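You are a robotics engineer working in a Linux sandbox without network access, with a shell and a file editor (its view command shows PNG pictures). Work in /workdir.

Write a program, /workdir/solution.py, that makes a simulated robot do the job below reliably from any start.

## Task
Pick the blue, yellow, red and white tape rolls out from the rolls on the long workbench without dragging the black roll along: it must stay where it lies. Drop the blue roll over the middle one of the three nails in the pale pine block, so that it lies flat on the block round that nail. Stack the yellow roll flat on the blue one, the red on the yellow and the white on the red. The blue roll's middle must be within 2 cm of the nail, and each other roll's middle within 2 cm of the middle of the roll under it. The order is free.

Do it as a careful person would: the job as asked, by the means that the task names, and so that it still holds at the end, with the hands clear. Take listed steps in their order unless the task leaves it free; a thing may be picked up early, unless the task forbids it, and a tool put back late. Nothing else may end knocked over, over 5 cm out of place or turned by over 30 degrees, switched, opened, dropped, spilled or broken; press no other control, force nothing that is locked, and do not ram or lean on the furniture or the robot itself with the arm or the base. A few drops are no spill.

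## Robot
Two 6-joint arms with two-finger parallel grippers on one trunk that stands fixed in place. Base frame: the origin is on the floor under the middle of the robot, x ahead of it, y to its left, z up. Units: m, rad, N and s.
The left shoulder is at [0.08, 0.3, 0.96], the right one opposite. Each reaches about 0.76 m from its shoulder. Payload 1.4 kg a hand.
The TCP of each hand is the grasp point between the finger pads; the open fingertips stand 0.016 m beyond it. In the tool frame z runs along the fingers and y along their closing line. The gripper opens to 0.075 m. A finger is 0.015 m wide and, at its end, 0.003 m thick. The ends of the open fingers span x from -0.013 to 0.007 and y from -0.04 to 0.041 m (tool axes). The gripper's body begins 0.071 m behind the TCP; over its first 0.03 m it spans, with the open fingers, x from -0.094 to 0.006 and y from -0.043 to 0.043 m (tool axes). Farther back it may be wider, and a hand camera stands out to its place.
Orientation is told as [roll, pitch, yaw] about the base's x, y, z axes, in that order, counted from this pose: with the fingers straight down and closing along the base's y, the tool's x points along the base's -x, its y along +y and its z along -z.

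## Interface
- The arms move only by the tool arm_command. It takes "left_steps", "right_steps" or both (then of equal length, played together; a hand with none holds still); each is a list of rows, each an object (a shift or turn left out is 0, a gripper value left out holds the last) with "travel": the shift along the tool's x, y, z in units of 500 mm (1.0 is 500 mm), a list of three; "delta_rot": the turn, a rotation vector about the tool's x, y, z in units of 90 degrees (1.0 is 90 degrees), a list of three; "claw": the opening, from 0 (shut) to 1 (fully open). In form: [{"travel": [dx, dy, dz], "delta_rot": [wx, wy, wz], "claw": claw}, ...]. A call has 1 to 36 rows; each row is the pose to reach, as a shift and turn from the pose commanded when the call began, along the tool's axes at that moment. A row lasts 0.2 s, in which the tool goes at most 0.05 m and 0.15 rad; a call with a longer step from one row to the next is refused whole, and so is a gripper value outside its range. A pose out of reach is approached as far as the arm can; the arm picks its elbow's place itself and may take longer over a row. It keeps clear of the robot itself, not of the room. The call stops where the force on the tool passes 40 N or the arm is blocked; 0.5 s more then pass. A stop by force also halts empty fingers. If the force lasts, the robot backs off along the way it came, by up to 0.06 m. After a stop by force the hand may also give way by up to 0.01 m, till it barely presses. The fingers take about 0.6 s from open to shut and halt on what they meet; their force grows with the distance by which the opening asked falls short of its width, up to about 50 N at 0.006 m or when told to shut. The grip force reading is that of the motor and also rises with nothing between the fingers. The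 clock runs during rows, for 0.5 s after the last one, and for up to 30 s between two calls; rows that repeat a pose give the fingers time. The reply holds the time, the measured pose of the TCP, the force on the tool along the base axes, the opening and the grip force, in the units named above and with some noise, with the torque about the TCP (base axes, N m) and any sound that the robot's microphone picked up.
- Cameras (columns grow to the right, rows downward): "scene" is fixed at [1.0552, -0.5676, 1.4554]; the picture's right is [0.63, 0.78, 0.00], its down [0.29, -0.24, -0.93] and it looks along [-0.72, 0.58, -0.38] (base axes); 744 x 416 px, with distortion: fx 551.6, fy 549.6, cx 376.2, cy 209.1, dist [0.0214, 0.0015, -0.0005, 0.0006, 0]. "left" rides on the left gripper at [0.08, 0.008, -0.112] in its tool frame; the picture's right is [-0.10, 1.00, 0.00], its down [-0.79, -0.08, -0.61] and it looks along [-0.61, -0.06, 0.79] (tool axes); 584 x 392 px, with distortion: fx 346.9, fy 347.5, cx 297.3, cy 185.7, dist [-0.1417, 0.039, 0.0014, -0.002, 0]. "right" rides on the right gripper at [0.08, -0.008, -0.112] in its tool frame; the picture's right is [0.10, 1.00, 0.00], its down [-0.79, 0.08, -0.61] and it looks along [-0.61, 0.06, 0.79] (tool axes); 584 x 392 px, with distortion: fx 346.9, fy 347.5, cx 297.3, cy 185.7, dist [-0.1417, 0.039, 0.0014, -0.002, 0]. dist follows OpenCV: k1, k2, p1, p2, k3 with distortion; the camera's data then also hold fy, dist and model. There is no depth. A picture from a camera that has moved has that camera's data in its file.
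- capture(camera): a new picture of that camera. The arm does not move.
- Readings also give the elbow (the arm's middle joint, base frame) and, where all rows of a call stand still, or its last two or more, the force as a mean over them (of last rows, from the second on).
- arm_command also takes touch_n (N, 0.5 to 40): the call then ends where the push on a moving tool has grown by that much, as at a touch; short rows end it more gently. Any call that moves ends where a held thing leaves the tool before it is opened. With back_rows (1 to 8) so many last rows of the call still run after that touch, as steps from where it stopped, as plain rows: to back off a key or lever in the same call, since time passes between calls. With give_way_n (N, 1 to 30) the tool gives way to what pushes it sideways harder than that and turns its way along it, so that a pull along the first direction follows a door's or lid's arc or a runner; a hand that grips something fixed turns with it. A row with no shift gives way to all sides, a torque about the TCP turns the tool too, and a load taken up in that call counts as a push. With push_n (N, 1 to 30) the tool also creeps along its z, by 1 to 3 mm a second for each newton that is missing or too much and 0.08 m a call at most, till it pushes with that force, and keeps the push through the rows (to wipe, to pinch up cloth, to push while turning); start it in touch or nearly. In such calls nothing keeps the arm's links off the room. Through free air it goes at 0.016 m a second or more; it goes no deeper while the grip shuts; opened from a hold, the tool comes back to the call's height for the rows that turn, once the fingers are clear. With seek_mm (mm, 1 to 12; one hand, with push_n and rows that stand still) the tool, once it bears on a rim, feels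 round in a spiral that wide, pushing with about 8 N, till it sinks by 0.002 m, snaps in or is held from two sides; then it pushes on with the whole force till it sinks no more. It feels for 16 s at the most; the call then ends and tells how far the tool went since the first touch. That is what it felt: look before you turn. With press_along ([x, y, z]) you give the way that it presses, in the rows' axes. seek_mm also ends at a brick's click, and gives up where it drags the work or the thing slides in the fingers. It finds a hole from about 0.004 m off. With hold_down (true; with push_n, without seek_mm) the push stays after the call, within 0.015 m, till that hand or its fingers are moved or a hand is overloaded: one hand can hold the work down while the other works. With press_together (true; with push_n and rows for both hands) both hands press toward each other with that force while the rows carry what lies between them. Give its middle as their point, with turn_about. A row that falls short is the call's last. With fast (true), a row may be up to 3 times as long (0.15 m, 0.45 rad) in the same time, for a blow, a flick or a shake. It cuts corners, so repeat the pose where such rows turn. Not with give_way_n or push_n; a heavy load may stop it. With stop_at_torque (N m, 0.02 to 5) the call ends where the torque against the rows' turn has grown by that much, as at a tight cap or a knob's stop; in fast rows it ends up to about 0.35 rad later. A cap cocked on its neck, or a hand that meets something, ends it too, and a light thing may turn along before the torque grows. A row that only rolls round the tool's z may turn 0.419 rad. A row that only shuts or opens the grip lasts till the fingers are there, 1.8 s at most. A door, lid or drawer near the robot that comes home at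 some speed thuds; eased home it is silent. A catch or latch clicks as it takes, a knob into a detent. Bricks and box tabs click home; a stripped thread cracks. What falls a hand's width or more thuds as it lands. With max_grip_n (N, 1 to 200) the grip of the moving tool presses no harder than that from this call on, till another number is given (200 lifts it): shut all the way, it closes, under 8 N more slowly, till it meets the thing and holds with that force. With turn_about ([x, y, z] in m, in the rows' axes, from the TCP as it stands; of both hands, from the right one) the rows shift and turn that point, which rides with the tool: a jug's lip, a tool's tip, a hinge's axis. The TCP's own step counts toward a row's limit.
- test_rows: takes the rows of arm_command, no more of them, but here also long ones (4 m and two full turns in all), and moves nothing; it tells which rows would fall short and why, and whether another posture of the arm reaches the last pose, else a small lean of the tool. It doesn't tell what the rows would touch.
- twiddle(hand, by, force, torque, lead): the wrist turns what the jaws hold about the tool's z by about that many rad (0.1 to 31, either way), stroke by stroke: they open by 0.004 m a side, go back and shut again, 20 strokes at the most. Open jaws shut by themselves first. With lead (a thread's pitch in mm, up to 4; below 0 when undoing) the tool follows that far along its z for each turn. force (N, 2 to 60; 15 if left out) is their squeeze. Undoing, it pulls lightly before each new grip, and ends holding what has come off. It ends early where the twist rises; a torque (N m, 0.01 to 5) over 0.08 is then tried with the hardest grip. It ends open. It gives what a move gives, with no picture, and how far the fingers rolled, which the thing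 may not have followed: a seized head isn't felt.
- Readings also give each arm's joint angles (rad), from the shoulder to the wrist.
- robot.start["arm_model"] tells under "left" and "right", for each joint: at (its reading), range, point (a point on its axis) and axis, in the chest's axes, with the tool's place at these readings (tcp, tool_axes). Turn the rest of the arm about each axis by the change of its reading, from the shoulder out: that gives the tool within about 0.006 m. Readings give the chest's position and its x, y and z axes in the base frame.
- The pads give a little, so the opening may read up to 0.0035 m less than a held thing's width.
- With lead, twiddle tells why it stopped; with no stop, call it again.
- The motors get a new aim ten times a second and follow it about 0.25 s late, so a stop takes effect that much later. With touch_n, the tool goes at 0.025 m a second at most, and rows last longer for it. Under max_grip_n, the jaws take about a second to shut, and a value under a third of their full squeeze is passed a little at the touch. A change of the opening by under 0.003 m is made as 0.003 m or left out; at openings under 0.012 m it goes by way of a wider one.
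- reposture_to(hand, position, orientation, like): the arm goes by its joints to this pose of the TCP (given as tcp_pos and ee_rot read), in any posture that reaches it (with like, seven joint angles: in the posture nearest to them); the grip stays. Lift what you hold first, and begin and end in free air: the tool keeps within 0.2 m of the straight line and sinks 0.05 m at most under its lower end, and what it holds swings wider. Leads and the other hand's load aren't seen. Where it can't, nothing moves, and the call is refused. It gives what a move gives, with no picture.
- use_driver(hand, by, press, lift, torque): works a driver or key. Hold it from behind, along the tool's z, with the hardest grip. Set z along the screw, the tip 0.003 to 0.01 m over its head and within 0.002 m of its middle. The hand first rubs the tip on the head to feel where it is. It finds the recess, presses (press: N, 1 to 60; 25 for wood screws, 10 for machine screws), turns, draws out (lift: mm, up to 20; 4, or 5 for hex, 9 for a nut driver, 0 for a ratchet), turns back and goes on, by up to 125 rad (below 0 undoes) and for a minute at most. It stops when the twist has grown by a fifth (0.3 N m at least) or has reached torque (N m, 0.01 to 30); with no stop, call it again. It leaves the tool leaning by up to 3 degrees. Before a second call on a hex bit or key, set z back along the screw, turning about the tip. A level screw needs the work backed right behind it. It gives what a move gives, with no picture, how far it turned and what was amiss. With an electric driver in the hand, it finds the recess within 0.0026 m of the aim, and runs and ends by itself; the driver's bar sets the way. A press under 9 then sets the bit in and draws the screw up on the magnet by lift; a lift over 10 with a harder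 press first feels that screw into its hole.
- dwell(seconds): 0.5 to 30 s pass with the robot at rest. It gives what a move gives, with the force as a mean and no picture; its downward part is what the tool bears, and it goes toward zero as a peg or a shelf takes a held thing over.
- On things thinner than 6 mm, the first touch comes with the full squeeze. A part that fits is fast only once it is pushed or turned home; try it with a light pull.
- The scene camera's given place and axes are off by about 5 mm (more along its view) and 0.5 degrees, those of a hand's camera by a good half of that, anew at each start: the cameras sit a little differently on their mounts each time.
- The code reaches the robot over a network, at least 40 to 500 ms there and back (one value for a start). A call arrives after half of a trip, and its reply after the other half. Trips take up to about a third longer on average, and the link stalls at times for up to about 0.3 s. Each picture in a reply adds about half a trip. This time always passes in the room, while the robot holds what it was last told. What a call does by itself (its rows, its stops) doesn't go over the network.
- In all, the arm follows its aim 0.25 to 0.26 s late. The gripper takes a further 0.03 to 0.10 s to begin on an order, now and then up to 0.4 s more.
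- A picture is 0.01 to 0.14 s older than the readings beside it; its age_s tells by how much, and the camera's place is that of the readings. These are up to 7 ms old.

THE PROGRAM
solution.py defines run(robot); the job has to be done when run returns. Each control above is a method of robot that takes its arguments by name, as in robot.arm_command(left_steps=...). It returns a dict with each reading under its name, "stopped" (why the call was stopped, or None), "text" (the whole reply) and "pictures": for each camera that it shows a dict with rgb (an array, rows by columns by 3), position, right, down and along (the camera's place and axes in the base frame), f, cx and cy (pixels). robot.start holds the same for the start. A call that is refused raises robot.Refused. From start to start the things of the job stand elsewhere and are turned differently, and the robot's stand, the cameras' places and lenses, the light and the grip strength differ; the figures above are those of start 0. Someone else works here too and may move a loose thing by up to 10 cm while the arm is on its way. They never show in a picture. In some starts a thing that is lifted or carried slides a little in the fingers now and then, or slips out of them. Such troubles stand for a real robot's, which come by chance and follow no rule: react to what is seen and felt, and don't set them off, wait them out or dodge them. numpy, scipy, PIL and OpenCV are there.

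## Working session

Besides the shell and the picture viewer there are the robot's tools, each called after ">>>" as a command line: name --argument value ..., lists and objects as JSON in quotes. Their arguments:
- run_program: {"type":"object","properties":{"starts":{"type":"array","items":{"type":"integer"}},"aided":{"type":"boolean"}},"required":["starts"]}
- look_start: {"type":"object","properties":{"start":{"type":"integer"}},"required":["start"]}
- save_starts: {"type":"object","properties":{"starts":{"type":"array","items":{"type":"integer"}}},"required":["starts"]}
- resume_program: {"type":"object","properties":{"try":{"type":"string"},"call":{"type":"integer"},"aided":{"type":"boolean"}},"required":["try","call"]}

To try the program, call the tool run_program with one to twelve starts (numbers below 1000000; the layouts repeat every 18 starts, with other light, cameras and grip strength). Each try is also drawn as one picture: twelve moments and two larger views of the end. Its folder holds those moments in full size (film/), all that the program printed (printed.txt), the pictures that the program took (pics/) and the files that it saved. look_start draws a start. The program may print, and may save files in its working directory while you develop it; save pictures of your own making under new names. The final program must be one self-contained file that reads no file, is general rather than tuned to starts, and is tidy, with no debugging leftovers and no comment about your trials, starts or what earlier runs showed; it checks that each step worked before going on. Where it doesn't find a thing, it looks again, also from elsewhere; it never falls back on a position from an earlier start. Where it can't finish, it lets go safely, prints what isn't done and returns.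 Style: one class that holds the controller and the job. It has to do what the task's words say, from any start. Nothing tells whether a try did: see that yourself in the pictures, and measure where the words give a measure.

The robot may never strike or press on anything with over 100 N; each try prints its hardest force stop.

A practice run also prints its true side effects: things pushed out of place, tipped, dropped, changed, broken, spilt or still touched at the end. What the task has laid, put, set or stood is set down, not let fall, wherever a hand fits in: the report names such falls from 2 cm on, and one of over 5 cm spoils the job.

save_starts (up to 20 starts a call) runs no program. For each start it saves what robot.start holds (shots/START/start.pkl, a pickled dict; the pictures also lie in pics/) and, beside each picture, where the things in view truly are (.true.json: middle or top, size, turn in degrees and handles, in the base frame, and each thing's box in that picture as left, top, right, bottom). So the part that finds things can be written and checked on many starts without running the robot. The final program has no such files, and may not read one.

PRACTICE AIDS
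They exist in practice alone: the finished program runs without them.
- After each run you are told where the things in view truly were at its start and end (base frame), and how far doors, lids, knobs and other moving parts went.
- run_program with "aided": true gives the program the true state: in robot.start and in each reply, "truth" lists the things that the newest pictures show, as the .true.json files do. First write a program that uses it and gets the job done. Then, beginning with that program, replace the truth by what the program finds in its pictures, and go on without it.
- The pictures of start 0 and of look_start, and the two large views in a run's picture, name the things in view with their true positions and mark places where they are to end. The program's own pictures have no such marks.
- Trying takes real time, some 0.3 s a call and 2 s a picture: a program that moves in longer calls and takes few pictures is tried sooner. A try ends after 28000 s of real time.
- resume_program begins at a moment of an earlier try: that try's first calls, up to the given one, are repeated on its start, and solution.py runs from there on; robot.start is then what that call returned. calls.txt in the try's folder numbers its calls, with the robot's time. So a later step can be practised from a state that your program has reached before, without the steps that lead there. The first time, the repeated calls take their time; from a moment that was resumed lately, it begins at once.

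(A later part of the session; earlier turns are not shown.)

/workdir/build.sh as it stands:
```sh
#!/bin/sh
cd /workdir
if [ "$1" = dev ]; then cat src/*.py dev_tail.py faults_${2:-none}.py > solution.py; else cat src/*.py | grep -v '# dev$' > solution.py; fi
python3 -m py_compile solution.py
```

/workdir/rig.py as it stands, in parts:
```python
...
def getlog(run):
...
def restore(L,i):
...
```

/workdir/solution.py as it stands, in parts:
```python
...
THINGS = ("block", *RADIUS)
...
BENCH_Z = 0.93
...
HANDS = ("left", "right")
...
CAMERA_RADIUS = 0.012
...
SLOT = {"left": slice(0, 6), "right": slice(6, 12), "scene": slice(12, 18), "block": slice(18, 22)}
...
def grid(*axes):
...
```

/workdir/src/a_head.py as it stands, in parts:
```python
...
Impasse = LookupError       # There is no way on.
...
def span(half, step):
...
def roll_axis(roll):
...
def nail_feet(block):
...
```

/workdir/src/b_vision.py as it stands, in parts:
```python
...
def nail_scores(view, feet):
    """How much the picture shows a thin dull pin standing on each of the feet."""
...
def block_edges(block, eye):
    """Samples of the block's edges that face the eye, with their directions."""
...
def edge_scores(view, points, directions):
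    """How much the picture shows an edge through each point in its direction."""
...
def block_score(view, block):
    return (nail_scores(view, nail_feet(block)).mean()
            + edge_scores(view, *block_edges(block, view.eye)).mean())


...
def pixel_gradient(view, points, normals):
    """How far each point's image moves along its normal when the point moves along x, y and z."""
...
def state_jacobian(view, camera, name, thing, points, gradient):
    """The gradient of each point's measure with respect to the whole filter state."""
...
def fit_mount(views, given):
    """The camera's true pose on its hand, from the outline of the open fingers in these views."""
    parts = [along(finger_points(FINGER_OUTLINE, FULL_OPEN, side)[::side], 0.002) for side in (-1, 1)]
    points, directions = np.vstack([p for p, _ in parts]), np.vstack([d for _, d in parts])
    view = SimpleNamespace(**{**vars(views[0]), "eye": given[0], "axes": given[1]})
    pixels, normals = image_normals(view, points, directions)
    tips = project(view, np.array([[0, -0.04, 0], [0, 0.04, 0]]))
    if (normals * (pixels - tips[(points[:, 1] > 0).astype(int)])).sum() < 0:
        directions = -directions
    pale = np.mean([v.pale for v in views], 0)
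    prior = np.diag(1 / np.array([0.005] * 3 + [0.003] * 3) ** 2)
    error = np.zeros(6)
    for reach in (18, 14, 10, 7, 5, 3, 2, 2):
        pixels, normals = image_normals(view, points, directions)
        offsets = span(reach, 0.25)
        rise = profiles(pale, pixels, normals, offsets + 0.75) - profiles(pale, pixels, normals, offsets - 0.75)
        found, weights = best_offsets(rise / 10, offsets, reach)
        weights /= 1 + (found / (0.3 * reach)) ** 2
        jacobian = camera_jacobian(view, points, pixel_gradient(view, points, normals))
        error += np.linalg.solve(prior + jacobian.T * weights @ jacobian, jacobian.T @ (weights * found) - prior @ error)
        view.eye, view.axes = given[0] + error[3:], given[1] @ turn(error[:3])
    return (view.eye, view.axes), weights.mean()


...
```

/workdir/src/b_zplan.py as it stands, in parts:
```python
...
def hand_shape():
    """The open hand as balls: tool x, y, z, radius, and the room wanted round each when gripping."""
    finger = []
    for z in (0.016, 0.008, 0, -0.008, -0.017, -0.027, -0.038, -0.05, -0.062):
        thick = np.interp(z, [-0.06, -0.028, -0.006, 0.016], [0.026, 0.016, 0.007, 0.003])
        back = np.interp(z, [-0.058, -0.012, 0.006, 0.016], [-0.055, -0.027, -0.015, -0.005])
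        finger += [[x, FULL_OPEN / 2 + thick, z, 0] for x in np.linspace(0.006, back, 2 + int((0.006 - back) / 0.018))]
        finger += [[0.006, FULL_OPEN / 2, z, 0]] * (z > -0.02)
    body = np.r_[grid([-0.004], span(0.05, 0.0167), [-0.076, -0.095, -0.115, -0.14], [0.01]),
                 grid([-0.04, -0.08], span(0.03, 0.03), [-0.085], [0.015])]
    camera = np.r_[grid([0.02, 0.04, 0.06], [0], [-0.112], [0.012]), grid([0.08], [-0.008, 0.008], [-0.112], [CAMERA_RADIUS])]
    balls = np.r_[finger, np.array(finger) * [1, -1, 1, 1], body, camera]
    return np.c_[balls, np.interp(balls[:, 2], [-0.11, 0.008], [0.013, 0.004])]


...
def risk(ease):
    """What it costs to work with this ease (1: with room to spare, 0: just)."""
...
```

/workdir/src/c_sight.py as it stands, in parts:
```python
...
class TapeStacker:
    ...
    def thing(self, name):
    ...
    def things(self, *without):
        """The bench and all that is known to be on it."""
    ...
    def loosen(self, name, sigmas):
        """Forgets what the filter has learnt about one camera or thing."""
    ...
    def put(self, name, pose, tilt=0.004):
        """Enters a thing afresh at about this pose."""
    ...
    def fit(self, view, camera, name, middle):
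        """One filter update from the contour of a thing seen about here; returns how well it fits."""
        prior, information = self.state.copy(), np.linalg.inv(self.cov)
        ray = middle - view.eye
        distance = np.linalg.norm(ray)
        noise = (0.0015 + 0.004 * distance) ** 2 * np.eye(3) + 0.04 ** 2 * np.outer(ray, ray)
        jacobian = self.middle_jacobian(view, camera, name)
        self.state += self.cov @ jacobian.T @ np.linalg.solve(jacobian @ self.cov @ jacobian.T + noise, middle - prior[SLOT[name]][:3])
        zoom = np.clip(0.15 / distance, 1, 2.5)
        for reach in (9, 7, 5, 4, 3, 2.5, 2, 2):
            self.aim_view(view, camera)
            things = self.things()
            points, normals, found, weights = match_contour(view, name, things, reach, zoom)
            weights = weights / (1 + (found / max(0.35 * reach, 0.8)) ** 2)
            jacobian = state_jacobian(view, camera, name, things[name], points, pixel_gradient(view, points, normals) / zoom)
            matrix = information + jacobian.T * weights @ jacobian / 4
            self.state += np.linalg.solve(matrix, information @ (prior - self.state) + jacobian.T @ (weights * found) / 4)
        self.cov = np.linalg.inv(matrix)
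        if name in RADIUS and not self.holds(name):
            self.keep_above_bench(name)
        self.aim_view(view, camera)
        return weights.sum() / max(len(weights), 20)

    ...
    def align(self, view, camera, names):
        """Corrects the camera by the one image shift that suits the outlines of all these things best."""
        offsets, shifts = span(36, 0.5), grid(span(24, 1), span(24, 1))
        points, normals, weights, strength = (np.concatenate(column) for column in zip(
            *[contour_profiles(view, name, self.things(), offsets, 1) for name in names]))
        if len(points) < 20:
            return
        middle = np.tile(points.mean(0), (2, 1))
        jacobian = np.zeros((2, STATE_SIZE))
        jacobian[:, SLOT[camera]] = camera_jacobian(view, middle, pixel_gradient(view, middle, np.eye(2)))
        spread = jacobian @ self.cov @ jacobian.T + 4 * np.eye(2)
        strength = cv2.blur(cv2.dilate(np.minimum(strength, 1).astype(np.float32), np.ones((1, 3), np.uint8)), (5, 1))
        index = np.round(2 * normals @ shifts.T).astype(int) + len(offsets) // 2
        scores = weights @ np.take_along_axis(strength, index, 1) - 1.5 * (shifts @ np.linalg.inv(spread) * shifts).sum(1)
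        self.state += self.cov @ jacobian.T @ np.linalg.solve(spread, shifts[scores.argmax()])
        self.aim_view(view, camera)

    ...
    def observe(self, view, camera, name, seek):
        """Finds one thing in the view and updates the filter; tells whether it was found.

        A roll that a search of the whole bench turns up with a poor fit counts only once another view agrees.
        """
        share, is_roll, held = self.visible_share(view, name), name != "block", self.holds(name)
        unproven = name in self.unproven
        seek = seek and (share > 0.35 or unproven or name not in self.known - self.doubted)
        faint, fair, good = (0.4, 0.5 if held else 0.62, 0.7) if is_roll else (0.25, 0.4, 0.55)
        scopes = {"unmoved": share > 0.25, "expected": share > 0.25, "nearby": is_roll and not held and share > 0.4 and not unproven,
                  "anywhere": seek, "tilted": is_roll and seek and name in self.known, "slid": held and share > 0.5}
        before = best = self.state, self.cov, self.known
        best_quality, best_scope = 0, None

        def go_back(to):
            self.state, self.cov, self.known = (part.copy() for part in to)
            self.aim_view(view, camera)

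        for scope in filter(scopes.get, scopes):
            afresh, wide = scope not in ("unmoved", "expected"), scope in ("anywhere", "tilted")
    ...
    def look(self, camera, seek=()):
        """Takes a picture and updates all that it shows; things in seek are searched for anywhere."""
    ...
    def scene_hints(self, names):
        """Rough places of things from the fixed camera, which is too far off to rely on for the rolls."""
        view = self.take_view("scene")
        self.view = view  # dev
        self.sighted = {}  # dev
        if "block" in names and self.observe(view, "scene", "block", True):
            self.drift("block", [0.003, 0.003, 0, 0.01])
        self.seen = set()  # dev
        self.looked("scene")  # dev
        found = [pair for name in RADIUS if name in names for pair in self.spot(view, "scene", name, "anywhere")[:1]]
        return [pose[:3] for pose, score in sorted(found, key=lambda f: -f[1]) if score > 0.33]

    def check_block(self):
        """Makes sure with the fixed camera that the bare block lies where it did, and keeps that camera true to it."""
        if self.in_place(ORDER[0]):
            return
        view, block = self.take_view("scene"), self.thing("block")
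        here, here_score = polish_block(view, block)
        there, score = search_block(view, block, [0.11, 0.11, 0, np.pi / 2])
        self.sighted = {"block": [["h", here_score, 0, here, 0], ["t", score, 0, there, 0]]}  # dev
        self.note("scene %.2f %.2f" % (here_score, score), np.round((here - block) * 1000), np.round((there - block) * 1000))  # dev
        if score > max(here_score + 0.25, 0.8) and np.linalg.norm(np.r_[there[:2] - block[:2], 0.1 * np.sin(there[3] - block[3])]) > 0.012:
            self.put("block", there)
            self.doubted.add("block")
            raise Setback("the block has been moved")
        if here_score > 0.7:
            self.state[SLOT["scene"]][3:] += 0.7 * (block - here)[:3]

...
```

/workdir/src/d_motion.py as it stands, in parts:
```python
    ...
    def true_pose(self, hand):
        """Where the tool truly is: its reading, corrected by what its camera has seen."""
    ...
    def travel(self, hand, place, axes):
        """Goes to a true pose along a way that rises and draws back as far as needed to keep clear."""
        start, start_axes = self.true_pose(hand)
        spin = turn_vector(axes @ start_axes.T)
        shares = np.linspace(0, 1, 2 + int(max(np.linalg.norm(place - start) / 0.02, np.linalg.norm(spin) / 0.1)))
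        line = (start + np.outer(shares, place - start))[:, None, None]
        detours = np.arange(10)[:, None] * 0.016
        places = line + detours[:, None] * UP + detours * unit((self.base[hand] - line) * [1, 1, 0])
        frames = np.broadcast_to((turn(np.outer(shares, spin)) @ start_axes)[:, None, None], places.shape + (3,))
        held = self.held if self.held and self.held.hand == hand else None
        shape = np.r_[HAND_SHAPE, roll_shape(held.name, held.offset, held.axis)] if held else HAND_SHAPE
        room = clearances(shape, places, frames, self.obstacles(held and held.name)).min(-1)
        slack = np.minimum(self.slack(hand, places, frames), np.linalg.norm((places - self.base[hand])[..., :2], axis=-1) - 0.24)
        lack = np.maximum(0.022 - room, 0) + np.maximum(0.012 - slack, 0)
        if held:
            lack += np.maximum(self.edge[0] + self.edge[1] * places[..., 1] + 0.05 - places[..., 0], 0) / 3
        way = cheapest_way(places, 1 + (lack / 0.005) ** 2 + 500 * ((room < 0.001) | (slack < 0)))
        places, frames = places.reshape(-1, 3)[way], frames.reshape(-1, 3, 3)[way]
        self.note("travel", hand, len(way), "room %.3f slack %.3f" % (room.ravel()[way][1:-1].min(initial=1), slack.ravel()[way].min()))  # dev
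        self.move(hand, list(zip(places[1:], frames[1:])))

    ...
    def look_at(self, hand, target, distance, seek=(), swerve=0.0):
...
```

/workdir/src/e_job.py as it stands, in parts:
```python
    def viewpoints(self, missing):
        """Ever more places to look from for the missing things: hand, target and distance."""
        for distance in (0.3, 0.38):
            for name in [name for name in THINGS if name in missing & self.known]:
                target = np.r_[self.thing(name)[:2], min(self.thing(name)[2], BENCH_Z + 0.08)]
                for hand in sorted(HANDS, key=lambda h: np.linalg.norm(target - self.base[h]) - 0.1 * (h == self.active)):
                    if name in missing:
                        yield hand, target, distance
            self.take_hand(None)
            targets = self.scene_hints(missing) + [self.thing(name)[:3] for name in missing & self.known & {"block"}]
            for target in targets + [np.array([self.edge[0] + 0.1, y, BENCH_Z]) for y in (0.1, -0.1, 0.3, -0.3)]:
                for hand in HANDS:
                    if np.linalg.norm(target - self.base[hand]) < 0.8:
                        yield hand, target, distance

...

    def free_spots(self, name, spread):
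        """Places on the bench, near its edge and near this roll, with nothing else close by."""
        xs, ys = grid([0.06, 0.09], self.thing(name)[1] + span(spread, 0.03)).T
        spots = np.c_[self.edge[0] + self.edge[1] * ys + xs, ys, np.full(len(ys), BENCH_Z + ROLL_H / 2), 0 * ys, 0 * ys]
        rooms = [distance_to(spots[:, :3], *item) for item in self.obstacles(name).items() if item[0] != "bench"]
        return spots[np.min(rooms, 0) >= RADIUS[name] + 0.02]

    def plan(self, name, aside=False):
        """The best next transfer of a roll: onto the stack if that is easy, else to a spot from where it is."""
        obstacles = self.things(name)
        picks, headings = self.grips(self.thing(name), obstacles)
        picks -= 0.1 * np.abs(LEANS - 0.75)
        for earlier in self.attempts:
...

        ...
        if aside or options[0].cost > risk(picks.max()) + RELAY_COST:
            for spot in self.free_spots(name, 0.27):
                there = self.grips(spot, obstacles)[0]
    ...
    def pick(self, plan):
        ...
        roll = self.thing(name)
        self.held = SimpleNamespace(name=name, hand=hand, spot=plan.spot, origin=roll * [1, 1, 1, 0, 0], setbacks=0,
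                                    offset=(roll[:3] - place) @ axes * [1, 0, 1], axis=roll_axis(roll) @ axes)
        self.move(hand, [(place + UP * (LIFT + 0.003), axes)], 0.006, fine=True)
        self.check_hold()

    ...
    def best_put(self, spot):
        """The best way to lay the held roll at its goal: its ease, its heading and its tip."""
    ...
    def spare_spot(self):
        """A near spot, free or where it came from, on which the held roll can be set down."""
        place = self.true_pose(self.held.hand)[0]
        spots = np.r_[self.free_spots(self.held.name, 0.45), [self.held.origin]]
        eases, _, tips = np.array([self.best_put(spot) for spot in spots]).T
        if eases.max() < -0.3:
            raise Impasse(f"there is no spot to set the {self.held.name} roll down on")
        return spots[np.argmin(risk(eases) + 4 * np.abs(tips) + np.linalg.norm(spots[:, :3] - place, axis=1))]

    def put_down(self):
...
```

```bash
cd /workdir; python3 - <<'E'
def sub(f,a,b):
    s=open(f).read(); assert s.count(a)==1,(f,a,s.count(a)); open(f,'w').write(s.replace(a,b))
sub('src/b_vision.py','''        error += np.linalg.solve(prior + jacobian.T * weights @ jacobian, jacobian.T @ (weights * found) - prior @ error)
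''','''        weighted = jacobian.T * weights
        error += np.linalg.solve(prior + weighted @ jacobian, weighted @ found - prior @ error)
''')
sub('src/b_zplan.py','''[-0.112], [0.012]), grid([0.08], [-0.008, 0.008], [-0.112], [CAMERA_RADIUS])]
''','''[-0.112], [CAMERA_RADIUS]),
                   grid([0.08], [-0.008, 0.008], [-0.112], [CAMERA_RADIUS])]
''')
sub('src/c_sight.py','''        self.state += self.cov @ jacobian.T @ np.linalg.solve(jacobian @ self.cov @ jacobian.T + noise, middle - prior[SLOT[name]][:3])
''','''        spread = jacobian @ self.cov @ jacobian.T + noise
        self.state += self.cov @ jacobian.T @ np.linalg.solve(spread, middle - prior[SLOT[name]][:3])
''')
sub('src/c_sight.py','''            jacobian = state_jacobian(view, camera, name, things[name], points, pixel_gradient(view, points, normals) / zoom)
            matrix = information + jacobian.T * weights @ jacobian / 4
            self.state += np.linalg.solve(matrix, information @ (prior - self.state) + jacobian.T @ (weights * found) / 4)
''','''            gradient = pixel_gradient(view, points, normals) / zoom
            jacobian = state_jacobian(view, camera, name, things[name], points, gradient)
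            weighted = jacobian.T * weights / 4
            matrix = information + weighted @ jacobian
            self.state += np.linalg.solve(matrix, information @ (prior - self.state) + weighted @ found)
''')
sub('src/c_sight.py','''        scores = weights @ np.take_along_axis(strength, index, 1) - 1.5 * (shifts @ np.linalg.inv(spread) * shifts).sum(1)
''','''        surprise = (shifts @ np.linalg.inv(spread) * shifts).sum(1)
        scores = weights @ np.take_along_axis(strength, index, 1) - 1.5 * surprise
''')
sub('src/c_sight.py','''        scopes = {"unmoved": share > 0.25, "expected": share > 0.25, "nearby": is_roll and not held and share > 0.4 and not unproven,
''','''        scopes = {"unmoved": share > 0.25, "expected": share > 0.25,
                  "nearby": is_roll and not held and share > 0.4 and not unproven,
''')
sub('src/c_sight.py','''        if score > max(here_score + 0.25, 0.8) and np.linalg.norm(np.r_[there[:2] - block[:2], 0.1 * np.sin(there[3] - block[3])]) > 0.012:
''','''        apart = np.linalg.norm(np.r_[there[:2] - block[:2], 0.1 * np.sin(there[3] - block[3])])
        if score > max(here_score + 0.25, 0.8) and apart > 0.012:
''')
sub('src/d_motion.py','''        slack = np.minimum(self.slack(hand, places, frames), np.linalg.norm((places - self.base[hand])[..., :2], axis=-1) - 0.24)
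''','''        out = np.linalg.norm((places - self.base[hand])[..., :2], axis=-1)
        slack = np.minimum(self.slack(hand, places, frames), out - 0.24)
''')
sub('src/e_job.py','''                for hand in sorted(HANDS, key=lambda h: np.linalg.norm(target - self.base[h]) - 0.1 * (h == self.active)):
''','''                ways = {hand: np.linalg.norm(target - self.base[hand]) - 0.1 * (hand == self.active) for hand in HANDS}
                for hand in sorted(ways, key=ways.get):
''')
sub('src/e_job.py','''        seen = set()
        for hand in HANDS:
            seen |= self.look_at(hand, np.array([min(middle[0], 0.6) - 0.03, middle[1], BENCH_Z + 0.02]), 0.38, set(THINGS) - seen)
''','''        target = np.array([min(middle[0], 0.6) - 0.03, middle[1], BENCH_Z + 0.02])
        seen = set()
        for hand in HANDS:
            seen |= self.look_at(hand, target, 0.38, set(THINGS) - seen)
''')
E
./build.sh; awk 'length>120' solution.py; python3 - <<'E'
import ast,collections
src=open('/workdir/solution.py').read();t=ast.parse(src)
loads=collections.Counter(n.id for n in ast.walk(t) if isinstance(n,ast.Name) and isinstance(n.ctx,ast.Load))
attrs=collections.Counter(n.attr for n in ast.walk(t) if isinstance(n,ast.Attribute) and isinstance(n.ctx,ast.Load))
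for n in t.body:
    if isinstance(n,ast.FunctionDef) and not loads[n.name]: print('unused fn',n.name)
    if isinstance(n,ast.Assign):
        for x in ast.walk(n):
            if isinstance(x,ast.Name) and isinstance(x.ctx,ast.Store) and not loads[x.id]: print('unused const',x.id)
    if isinstance(n,ast.ClassDef):
        for m in n.body:
            if isinstance(m,ast.FunctionDef) and not attrs[m.name]: print('unused method',m.name)
for n in ast.walk(t):
    if isinstance(n,ast.Attribute) and isinstance(n.ctx,ast.Store) and not attrs[n.attr]: print('unused attr',n.attr)
    if isinstance(n,ast.FunctionDef):
        L={x.id for x in ast.walk(n) if isinstance(x,ast.Name) and isinstance(x.ctx,ast.Load)}
        for x in {x.id for x in ast.walk(n) if isinstance(x,ast.Name) and isinstance(x.ctx,ast.Store)}|{a.arg for a in n.args.args}:
            if x not in L and x!='_': print('unused local',n.name,x)
E
grep -n "print(\|open(\|# " solution.py | grep -v -- "-----" | cut -c1-150; ./build.sh dev mix
```

```text
unused method __init__
unused fn run
21:# The things of the job (m).
35:# The tint of the bench's wood, and how far that may stray before it counts as a camera's colour cast.
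39:# The robot (m, rad).  WRIST leads from the crossing of the last two joints to the TCP, in tool axes.
52:# The grip: fingertips this far above the roll's foot, its middle this far ahead of the TCP.
63:# Outline of a finger as its camera sees it: tool x, distance outside the pad, tool z.
70:# Filter state.  Camera: turn (own axes), shift.  Block: middle, yaw.  Roll: middle, tilt.
75:# How a hand camera's pose error wanders between pictures: anyway, over a long way, and per radian of swing.
78:Setback = RuntimeError      # A step went wrong; the job goes on after a fresh look.
79:Impasse = LookupError       # There is no way on.
1486:                print("Setback:", setback)
1495:            print("Done: the four rolls are stacked round the middle nail.")
1498:            print(f"Not done, as {impasse}.  Rolls not in their place: {', '.join(undone) or 'none known'}.")
```

>>> run_program --starts '[523,554,509,530]' --aided true

```text
start 523: the program ran to its end; ended at 65 s after 41 calls; force stops 0; side effects: tape roll is still touched; picture: runs/024_start523/film.png
truly, at the start (base frame, m): tape roll middle [0.56, 0.188, 0.977], turned -180.0 degrees; pine block middle [0.56, -0.012, 0.96], turned -177.0 degrees; tape roll middle [0.555, 0.18, 0.958], turned 180.0 degrees; tape roll middle [0.604, 0.165, 0.939], turned -180.0 degrees; tape roll middle [0.549, 0.155, 0.939], turned -180.0 degrees; tape roll middle [0.57, 0.23, 0.939], turned -180.0 degrees; third started nail middle [0.49, -0.016, 0.995], slid to 0.0 (shut 0.0, open 0.023); second started nail middle [0.56, -0.012, 0.995], slid to 0.0 (shut 0.0, open 0.023); hex key middle [0.683, -0.336, 0.706], turned -92.0 degrees; hex key middle [0.683, -0.215, 0.706], turned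 -89.0 degrees; hex key drawer middle [0.699, -0.31, 0.72], slid to 0.0 (shut 0.0, open 0.296); flat file middle [0.737, 0.35, 0.943], turned -89.0 degrees
truly, at the end (base frame, m): tape roll middle [0.529, 0.033, 1.004], turned 165.0 degrees; pine block middle [0.56, -0.011, 0.96], turned -177.0 degrees; tape roll middle [0.555, 0.18, 0.958], turned -180.0 degrees; tape roll middle [0.604, 0.165, 0.939], turned -180.0 degrees; tape roll middle [0.549, 0.155, 0.939], turned -180.0 degrees; second started nail middle [0.56, -0.011, 0.995], slid to 0.0 (shut 0.0, open 0.023); third started nail middle [0.49, -0.015, 0.995], slid to 0.0 (shut 0.0, open 0.023); first started nail middle [0.63, -0.008, 0.995], slid to 0.0 (shut 0.0, open 0.023); tape roll middle [0.57, 0.23, 0.939], turned -180.0 degrees; marked plate middle [0.835, 0.09, 0.932], turned -95.0 degrees; flat file middle [0.737, 0.35, 0.943], turned -89.0 degrees; sanding block middle [0.865, -0.06, 0.945], turned -87.0 degrees; flat screwdriver middle [0.792, 0.355, 0.943], turned -91.0 degrees; lapped plates middle [0.95, 0.1, 0.935], turned -88.0 degrees
truly, parts that move: third started nail slides from 0 (shut) to 23 (open) mm: 0 at the start, 0 to 0 on the way, 0 at the end; second started nail slides from 0 (shut) to 23 (open) mm: 0 at the start, 0 to 0 on the way, 0 at the end; hex key drawer slides from 0 (shut) to 296 (open) mm: 0 at the start, 0 to 0 on the way, 0 at the end; first started nail slides from 0 (shut) to 23 (open) mm: 0 at the start, 0 to 0 on the way, 0 at the end; second slotted screw turns from 0 (shut) to 720 (open) degrees: 0 at the start, 0 to 0 on the way, 0 at the end
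INJECT ('block', 'blue', 0.018, -0.035)
Setback: the block has been moved
solution.py:349: RuntimeWarning: Mean of empty slice.
  + edge_scores(view, *block_edges(block, view.eye)).mean())
  ret = ret.dtype.type(ret / rcount)
Setback: the blue roll, as it is held now, can't be laid down that way
Setback: something holds the left hand back
Not done, as there is no spot to set the blue roll down on.  Rolls not in their place: blue, yellow, red, white.
calls 42 cpu 12

start 554: the program ran to its end; ended at 280 s after 227 calls; force stops 0; side effects: none; picture: runs/024_start554/film.png
truly, at the start (base frame, m): tape roll middle [0.56, 0.238, 0.977], turned -180.0 degrees; pine block middle [0.554, 0.028, 0.96], turned -33.0 degrees; tape roll middle [0.555, 0.23, 0.958], turned 180.0 degrees; tape roll middle [0.604, 0.215, 0.939], turned -180.0 degrees; tape roll middle [0.549, 0.205, 0.939], turned -180.0 degrees; tape roll middle [0.57, 0.28, 0.939], turned -180.0 degrees; first started nail middle [0.495, 0.066, 0.995], slid to 0.0 (shut 0.0, open 0.023); second started nail middle [0.554, 0.028, 0.995], slid to 0.0 (shut 0.0, open 0.023); hex key middle [0.683, -0.286, 0.706], turned -92.0 degrees; hex key middle [0.683, -0.165, 0.706], turned -89.0 degrees; hex key drawer middle [0.699, -0.26, 0.72], slid to 0.0 (shut 0.0, open 0.296); third started nail middle [0.613, -0.01, 0.995], slid to 0.0 (shut 0.0, open 0.023); flat file middle [0.737, 0.4, 0.943], turned -89.0 degrees
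truly, at the end (base frame, m): tape roll middle [0.561, 0.021, 0.999], turned 159.0 degrees; pine block middle [0.554, 0.028, 0.96], turned -33.0 degrees; tape roll middle [0.562, 0.02, 1.018], turned 118.0 degrees; tape roll middle [0.565, 0.019, 1.037], turned 153.0 degrees; tape roll middle [0.565, 0.019, 1.056], turned 119.0 degrees; tape roll middle [0.57, 0.28, 0.939], turned 180.0 degrees; first started nail middle [0.495, 0.066, 0.995], slid to 0.0 (shut 0.0, open 0.023); third started nail middle [0.613, -0.01, 0.995], slid to 0.0 (shut 0.0, open 0.023); flat file middle [0.737, 0.4, 0.943], turned -89.0 degrees; flat screwdriver middle [0.792, 0.405, 0.943], turned -91.0 degrees
truly, parts that move: first started nail slides from 0 (shut) to 23 (open) mm: 0 at the start, 0 to 0 on the way, 0 at the end; second started nail slides from 0 (shut) to 23 (open) mm: 0 at the start, 0 to 0 on the way, 0 at the end; hex key drawer slides from 0 (shut) to 296 (open) mm: 0 at the start, 0 to 0 on the way, 0 at the end; third started nail slides from 0 (shut) to 23 (open) mm: 0 at the start, 0 to 0 on the way, 0 at the end; second slotted screw turns from 0 (shut) to 720 (open) degrees: 0 at the start, 0 to 0 on the way, 0 at the end; first slotted screw turns from 0 (shut) to 720 (open) degrees: 0 at the start, 0 to 0 on the way, 0 at the end
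INJECT moved blue [ 0.083  0.079 -0.038]
Setback: the blue roll isn't where it was
INJECT moved yellow [ 0.09   0.074 -0.019]
Setback: the yellow roll isn't where it was
INJECT ('block', 'red', 0.021, 0.066)
Setback: the yellow roll isn't where it was
INJECT ('block', 'white', -0.023, 0.024)
Setback: the red roll isn't where it was
Done: the four rolls are stacked round the middle nail.
calls 228 cpu 31

start 509: the program ran to its end; ended at 298 s after 191 calls; force stops 0; side effects: none; picture: runs/024_start509/film.png
truly, at the start (base frame, m): tape roll middle [0.61, 0.088, 0.977], turned -180.0 degrees; pine block middle [0.617, -0.111, 0.96], turned -83.0 degrees; tape roll middle [0.605, 0.08, 0.958], turned 180.0 degrees; tape roll middle [0.654, 0.065, 0.939], turned -180.0 degrees; tape roll middle [0.599, 0.055, 0.939], turned -180.0 degrees; third started nail middle [0.625, -0.18, 0.995], slid to 0.0 (shut 0.0, open 0.023); tape roll middle [0.62, 0.13, 0.939], turned -180.0 degrees; second started nail middle [0.617, -0.111, 0.995], slid to 0.0 (shut 0.0, open 0.023); first started nail middle [0.609, -0.042, 0.995], slid to 0.0 (shut 0.0, open 0.023); hex key middle [0.733, -0.315, 0.706], turned -89.0 degrees; hex key drawer middle [0.749, -0.41, 0.72], slid to 0.0 (shut 0.0, open 0.296); bench vice spindle handle middle [0.382, 0.695, 0.966], turned to -0.0 degrees (shut 0.0, open 4320.0); flat file middle [0.787, 0.25, 0.943], turned -89.0 degrees; bench vice moving jaw middle [0.52, 0.695, 1.025], slid to -0.0 (shut 0.0, open 0.072)
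truly, at the end (base frame, m): tape roll middle [0.617, -0.114, 0.999], turned 169.0 degrees; pine block middle [0.617, -0.111, 0.96], turned -83.0 degrees; tape roll middle [0.616, -0.114, 1.018], turned 171.0 degrees; tape roll middle [0.617, -0.117, 1.037], turned 175.0 degrees; tape roll middle [0.619, -0.117, 1.056], turned -132.0 degrees; third started nail middle [0.625, -0.18, 0.995], slid to 0.0 (shut 0.0, open 0.023); tape roll middle [0.62, 0.13, 0.939], turned -180.0 degrees; first started nail middle [0.609, -0.042, 0.995], slid to 0.0 (shut 0.0, open 0.023); bench vice spindle handle middle [0.382, 0.695, 0.966], turned to -0.0 degrees (shut 0.0, open 4320.0); bench vice moving jaw middle [0.52, 0.695, 1.025], slid to -0.0 (shut 0.0, open 0.072)
truly, parts that move: third started nail slides from 0 (shut) to 23 (open) mm: 0 at the start, 0 to 0 on the way, 0 at the end; second started nail slides from 0 (shut) to 23 (open) mm: 0 at the start, 0 to 0 on the way, 0 at the end; first started nail slides from 0 (shut) to 23 (open) mm: 0 at the start, 0 to 0 on the way, 0 at the end; hex key drawer slides from 0 (shut) to 296 (open) mm: 0 at the start, 0 to 0 on the way, 0 at the end; bench vice spindle handle turns from 0 (shut) to 4320 (open) degrees: -0 at the start, -0 to -0 on the way, -0 at the end; bench vice moving jaw slides from 0 (shut) to 72 (open) mm: -0 at the start, -0 to -0 on the way, -0 at the end; second slotted screw turns from 0 (shut) to 720 (open) degrees: 0 at the start, 0 to 0 on the way, 0 at the end; first slotted screw turns from 0 (shut) to 720 (open) degrees: 0 at the start, 0 to 0 on the way, 0 at the end
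INJECT ('block', 'blue', -0.007, 0.073)
Setback: the block has been moved
INJECT moved white [ 0.004 -0.009 -0.   ]
Done: the four rolls are stacked round the middle nail.
calls 192 cpu 32

start 530: the program ran to its end; ended at 312 s after 198 calls; force stops 0; side effects: none; picture: runs/024_start530/film.png
truly, at the start (base frame, m): tape roll middle [0.56, 0.188, 0.977], turned -180.0 degrees; pine block middle [0.561, -0.01, 0.96], turned 32.0 degrees; tape roll middle [0.555, 0.18, 0.958], turned 180.0 degrees; tape roll middle [0.604, 0.165, 0.939], turned -180.0 degrees; tape roll middle [0.549, 0.155, 0.939], turned -180.0 degrees; tape roll middle [0.57, 0.23, 0.939], turned -180.0 degrees; first started nail middle [0.502, -0.047, 0.995], slid to 0.0 (shut 0.0, open 0.023); second started nail middle [0.561, -0.01, 0.995], slid to 0.0 (shut 0.0, open 0.023); hex key middle [0.683, -0.215, 0.706], turned -89.0 degrees; hex key drawer middle [0.699, -0.31, 0.72], slid to 0.0 (shut 0.0, open 0.296); third started nail middle [0.62, 0.027, 0.995], slid to 0.0 (shut 0.0, open 0.023); flat file middle [0.737, 0.35, 0.943], turned -89.0 degrees
truly, at the end (base frame, m): tape roll middle [0.561, -0.012, 0.999], turned -180.0 degrees; pine block middle [0.561, -0.01, 0.96], turned 32.0 degrees; tape roll middle [0.56, -0.014, 1.018], turned -143.0 degrees; tape roll middle [0.564, -0.015, 1.037], turned 179.0 degrees; tape roll middle [0.565, -0.016, 1.056], turned 179.0 degrees; tape roll middle [0.57, 0.23, 0.939], turned 180.0 degrees; first started nail middle [0.502, -0.047, 0.995], slid to 0.0 (shut 0.0, open 0.023); third started nail middle [0.62, 0.027, 0.995], slid to 0.0 (shut 0.0, open 0.023); flat file middle [0.737,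 0.35, 0.943], turned -89.0 degrees; flat screwdriver middle [0.792, 0.355, 0.943], turned -91.0 degrees
truly, parts that move: first started nail slides from 0 (shut) to 23 (open) mm: 0 at the start, 0 to 0 on the way, 0 at the end; second started nail slides from 0 (shut) to 23 (open) mm: 0 at the start, 0 to 0 on the way, 0 at the end; hex key drawer slides from 0 (shut) to 296 (open) mm: 0 at the start, 0 to 0 on the way, 0 at the end; third started nail slides from 0 (shut) to 23 (open) mm: 0 at the start, 0 to 0 on the way, 0 at the end; second slotted screw turns from 0 (shut) to 720 (open) degrees: 0 at the start, 0 to 0 on the way, 0 at the end; first slotted screw turns from 0 (shut) to 720 (open) degrees: 0 at the start, 0 to 0 on the way, 0 at the end
INJECT ('block', 'blue', 0.011, 0.011)
Setback: the block has been moved
INJECT ('block', 'yellow', -0.004, -0.041)
Setback: the blue roll isn't where it was
Setback: the block has been moved
INJECT moved white [0.065 0.011 0.001]
Setback: the white roll isn't where it was
Done: the four rolls are stacked round the middle nail.
calls 199 cpu 31
```

```bash
cd /workdir; tail -32 runs/024_start523/notes.txt | cut -c1-230
```

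```text
[25]   cmd l 4 t43 lag [-1.9  0.4 -4.7] F [-2.  1. -2.] op 0.0685 52.7 tcp [0.5607 0.1903 1.008 ] 
[26] look l blu:u100/100/60,e99/100/61,s46/100/19,s56/100/23,s59/100/25,s65/100/34,s70/100/42,s68/100/72,s100/100/73,s100/100/73,s99/100/45,s80/100/41,s47/100/33,s42/100/28,s38/100/20 yel:u100/94/90 bla:u100/46/75 whi:u100/31/83 b
[26]    err blo[3 3 0] blu[ 1  5 -1] yel[2 5 1] red[2 5 1] whi[2 5 1] bla[1 5 1] cam [ 1.5  1.  -2. ] [-3.  5. -2.]
[26]    held [7.9 0.4 9. ] tilt [0.8 2.6] true [   0.562    0.188    0.996 -180.       1.   ]
[26] put ease 1.00 tip 0.00 None
[26] travel left 15 room 0.017 slack 0.002
[27]   cmd l 14 t47 lag [-0.1  2.2  2.3] F [ 2. -2.  1.] op 0.0685 52.4 tcp [ 0.5783 -0.0406  1.0544] 
[28] scene 0.34 1.29 [ -7.   5.  -1. -20.] [-20.  40.  -3. -20.]
[28] SETBACK the block has been moved
[29]   cmd l 2 t49 lag [-0.6  1.6  2.3] F [-2.  1. -1.] op 0.0685 52.3 tcp [ 0.5778 -0.0412  1.0544] 
[30]   cmd l 2 t50 lag [-0.   1.6  0.5] F [-6.  3. -3.] op 0.0685 52.0 tcp [ 0.5717 -0.037   1.0677] 
[30] put ease 0.78 tip 0.00 [ 0.526      -0.13683239  0.9395     -0.         -0.        ]
[30] travel left 10 room 0.021 slack 0.000
[31]   cmd l 10 t53 lag [-0.4  3.4 -1.5] F [-11.  12.  -5.] op 0.0682 52.8 tcp [ 0.5233 -0.1327  0.9737] 
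[32] scene 1.27 1.28 [ 0.  1. -6. 10.] [-1.  5. -7. 15.]
[33] look l blu:u100/100/57,e88/100/59,s54/100/22,s61/100/22,s66/100/27,s70/100/37,s70/100/75,s82/100/74,s88/100/60,s100/100/58,s95/100/39,s72/100/43,s40/100/30,s33/100/19,s29/100/17 blo!:u100/60/17,e36/60/42
[33]    err blo[0 8 0] blu[0 4 6] yel[2 7 1] red[2 8 1] whi[2 7 1] bla[1 8 1] cam [ 1.3  1.3 -1.9] [-3.  8. -1.]
[33]    held [6.5 0.2 8.7] tilt [-1.  -2.4] true [  0.526  -0.134   0.96  164.      2.   ]
[34]   cmd l 1 t55 lag [-0.7  3.7  0.8] F [-4.  5. -0.] op 0.0682 52.9 tcp [ 0.5204 -0.134   0.9734] 
[35] look l blu:u100/100/76 blo:u100/54/24,e88/54/51
[35]    err blo[ 17 -34   0] blu[ 0  5 17] yel[2 8 2] red[3 9 1] whi[2 8 1] bla[1 9 2] cam [ 0.3  1.5 -1.5] [-3.  9.  7.]
[35]    held [6.6 0.3 8.4] tilt [-1.1 -3.3] true [  0.523  -0.138   0.956 164.      2.   ]
[35] SETBACK the blue roll, as it is held now, can't be laid down that way
[36]   cmd l 2 t57 lag [-0.7  3.6  0.9] F [-5.  4. -1.] op 0.0682 52.7 tcp [ 0.5205 -0.1323  0.9842] 
[37]   cmd l 2 t58 lag [  0.    2.7 -11.1] F [-4.  4. -3.] op 0.0682 52.2 tcp [ 0.5169 -0.131   0.9878] 
[37] put ease 1.00 tip 0.00 [0.526      0.04734674 0.9395     0.         0.        ]
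[37] travel left 15 room 0.007 slack 0.007
[38]   cmd l 14 t62 lag [11.5 -9.8 48.9] F [-5.  3.  5.] op 0.0682 51.2 tcp [0.5352 0.0384 1.0231] 
[39]   cmd l 3 t63 lag [ 0.9 -1.8  4.3] F [-7.  5. -3.] op 0.0679 50.6 tcp [0.5363 0.0365 1.0272] 
[39] SETBACK something holds the left hand back
[40]   cmd l 2 t64 lag [ 0.9 -1.7  4.5] F [-4.  4. -3.] op 0.0679 50.2 tcp [0.5363 0.0366 1.0274] 
[41]   cmd l 2 t65 lag [-1.   0.4 -9.3] F [-3.  1. -4.] op 0.0679 50.7 tcp [0.5304 0.0409 1.0293] 
```

View /workdir/runs/024_start523/film.png

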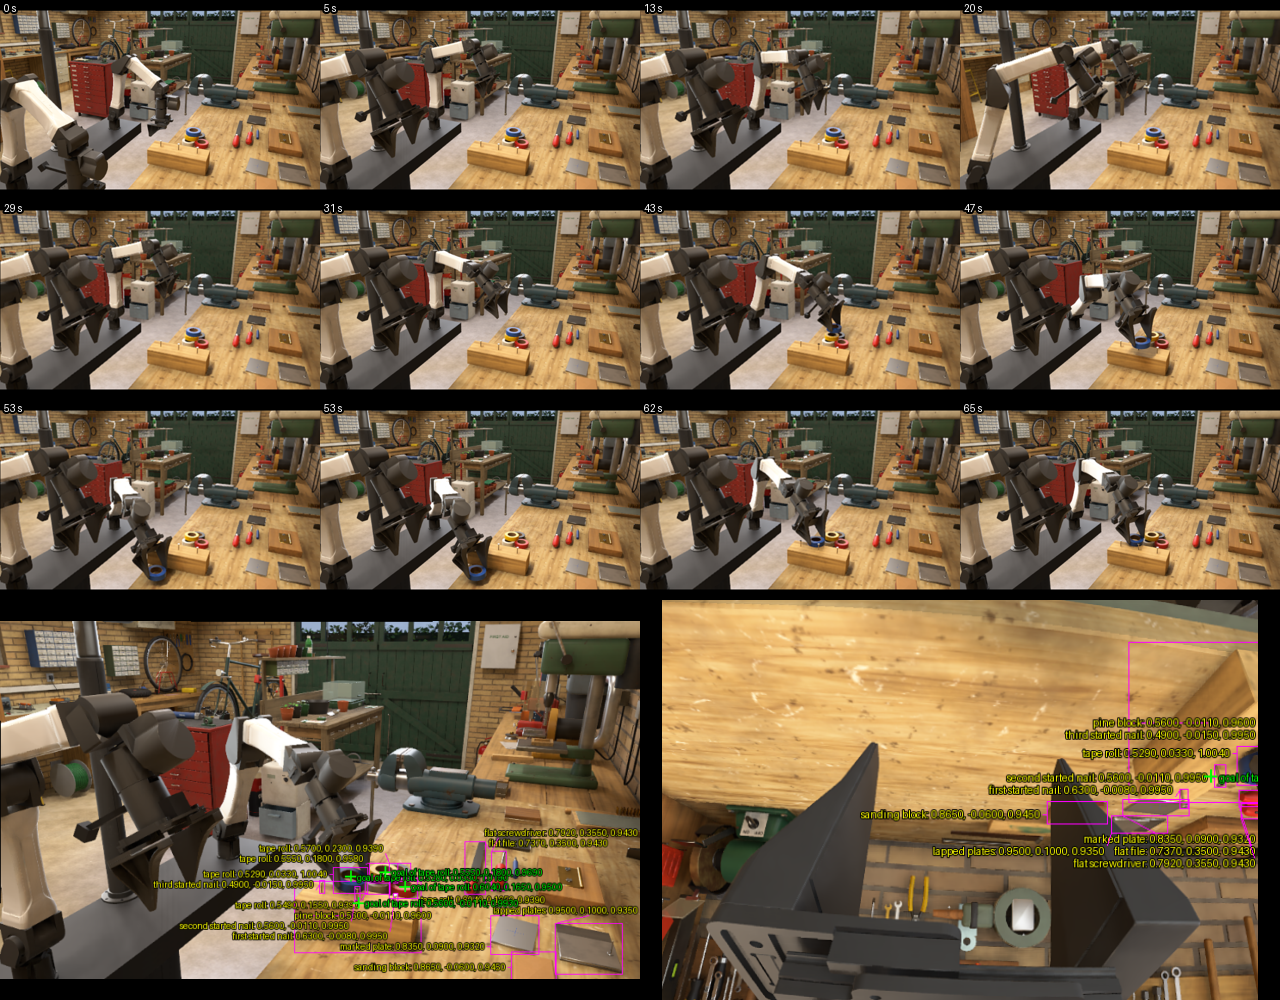

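```bash
cd /workdir; python3 - <<'E'
def sub(f,a,b):
    s=open(f).read(); assert s.count(a)==1,(f,a,s.count(a)); open(f,'w').write(s.replace(a,b))
sub('src/b_vision.py','''    return (nail_scores(view, nail_feet(block)).mean()
            + edge_scores(view, *block_edges(block, view.eye)).mean())
''','''    edges = edge_scores(view, *block_edges(block, view.eye))
    return nail_scores(view, nail_feet(block)).mean() + edges.sum() / max(len(edges), 1)
''')
sub('src/c_sight.py','''            self.put("block", there)
''','''            self.put("block", there)
            self.loosen("block", [0.004, 0.004, 0.0005, 0.03])
''')
sub('src/e_job.py','''    def free_spots(self, name, spread):
        """Places on the bench, near its edge and near this roll, with nothing else close by."""
        xs, ys = grid([0.06, 0.09], self.thing(name)[1] + span(spread, 0.03)).T
''','''    def free_spots(self, name, middle, spread):
        """Places for this roll along a stretch of the bench's edge, with nothing else close by."""
        xs, ys = grid([0.06, 0.09], middle + span(spread, 0.03)).T
''')
sub('src/e_job.py','self.free_spots(name, 0.27)','self.free_spots(name, self.thing(name)[1], 0.27)')
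sub('src/e_job.py','''        place = self.true_pose(self.held.hand)[0]
        spots = np.r_[self.free_spots(self.held.name, 0.45), [self.held.origin]]
        eases, _, tips = np.array([self.best_put(spot) for spot in spots]).T
        if eases.max() < -0.3:
            raise Impasse(f"there is no spot to set the {self.held.name} roll down on")
        return spots[np.argmin(risk(eases) + 4 * np.abs(tips) + np.linalg.norm(spots[:, :3] - place, axis=1))]
''','''        held, place = self.held, self.true_pose(self.held.hand)[0]
        spots = np.r_[self.free_spots(held.name, (place + self.base[held.hand])[1] / 2, 0.42), [held.origin]]
        eases, _, tips = np.array([self.best_put(spot) for spot in spots]).T
        costs = risk(eases) + 4 * np.abs(tips) + np.linalg.norm(spots[:, :3] - place, axis=1)
        for spot in held.tried:
            costs += 0.15 * (np.linalg.norm(spots - spot, axis=1) < 0.05)
        held.tried.append(spots[costs.argmin()])
        return held.tried[-1]
''')
sub('src/e_job.py','''        self.held = SimpleNamespace(name=name, hand=hand, spot=plan.spot, origin=roll * [1, 1, 1, 0, 0], setbacks=0,
                                    offset=(roll[:3] - place) @ axes * [1, 0, 1], axis=roll_axis(roll) @ axes)
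''','''        self.held = SimpleNamespace(
            name=name, hand=hand, offset=(roll[:3] - place) @ axes * [1, 0, 1], axis=roll_axis(roll) @ axes,
            spot=plan.spot, origin=roll * [1, 1, 1, 0, 0], tried=[], setbacks=0)
''')
E
./build.sh dev mix; cat > t_b523.py <<'E'
from rig import *
L=getlog('024_start523')
J,cam,seek,T=restore(L,33);J.loosen('block',[.004,.004,.0005,.03]);J.look(cam,seek)
f=lambda J:(J.seen,np.round((J.thing('block')[:3]-T['block'][:3])*1e3),np.round((J.thing('blue')[:3]-T['blue'][:3])*1e3),[(x[0],round(x[1],2),x[4]) for x in J.sighted['block']])
print(f(J))
K,cam,seek,T=restore(L,35);J.robot,J.reading=K.robot,K.reading;J.look(cam,seek);print(f(J))
E
python3 t_b523.py
```

```text
({'blue', 'block'}, array([-0.,  7.,  0.]), array([1., 5., 6.]), [('u', 1, np.float64(0.1686637929068659)), ('e', np.float32(0.58), np.float64(0.3045490981624041))])
({'blue', 'block'}, array([-0.,  6.,  0.]), array([1., 5., 3.]), [('u', 1, np.float64(0.2756438282261299)), ('e', np.float32(0.53), np.float64(0.2915028406139333))])
```

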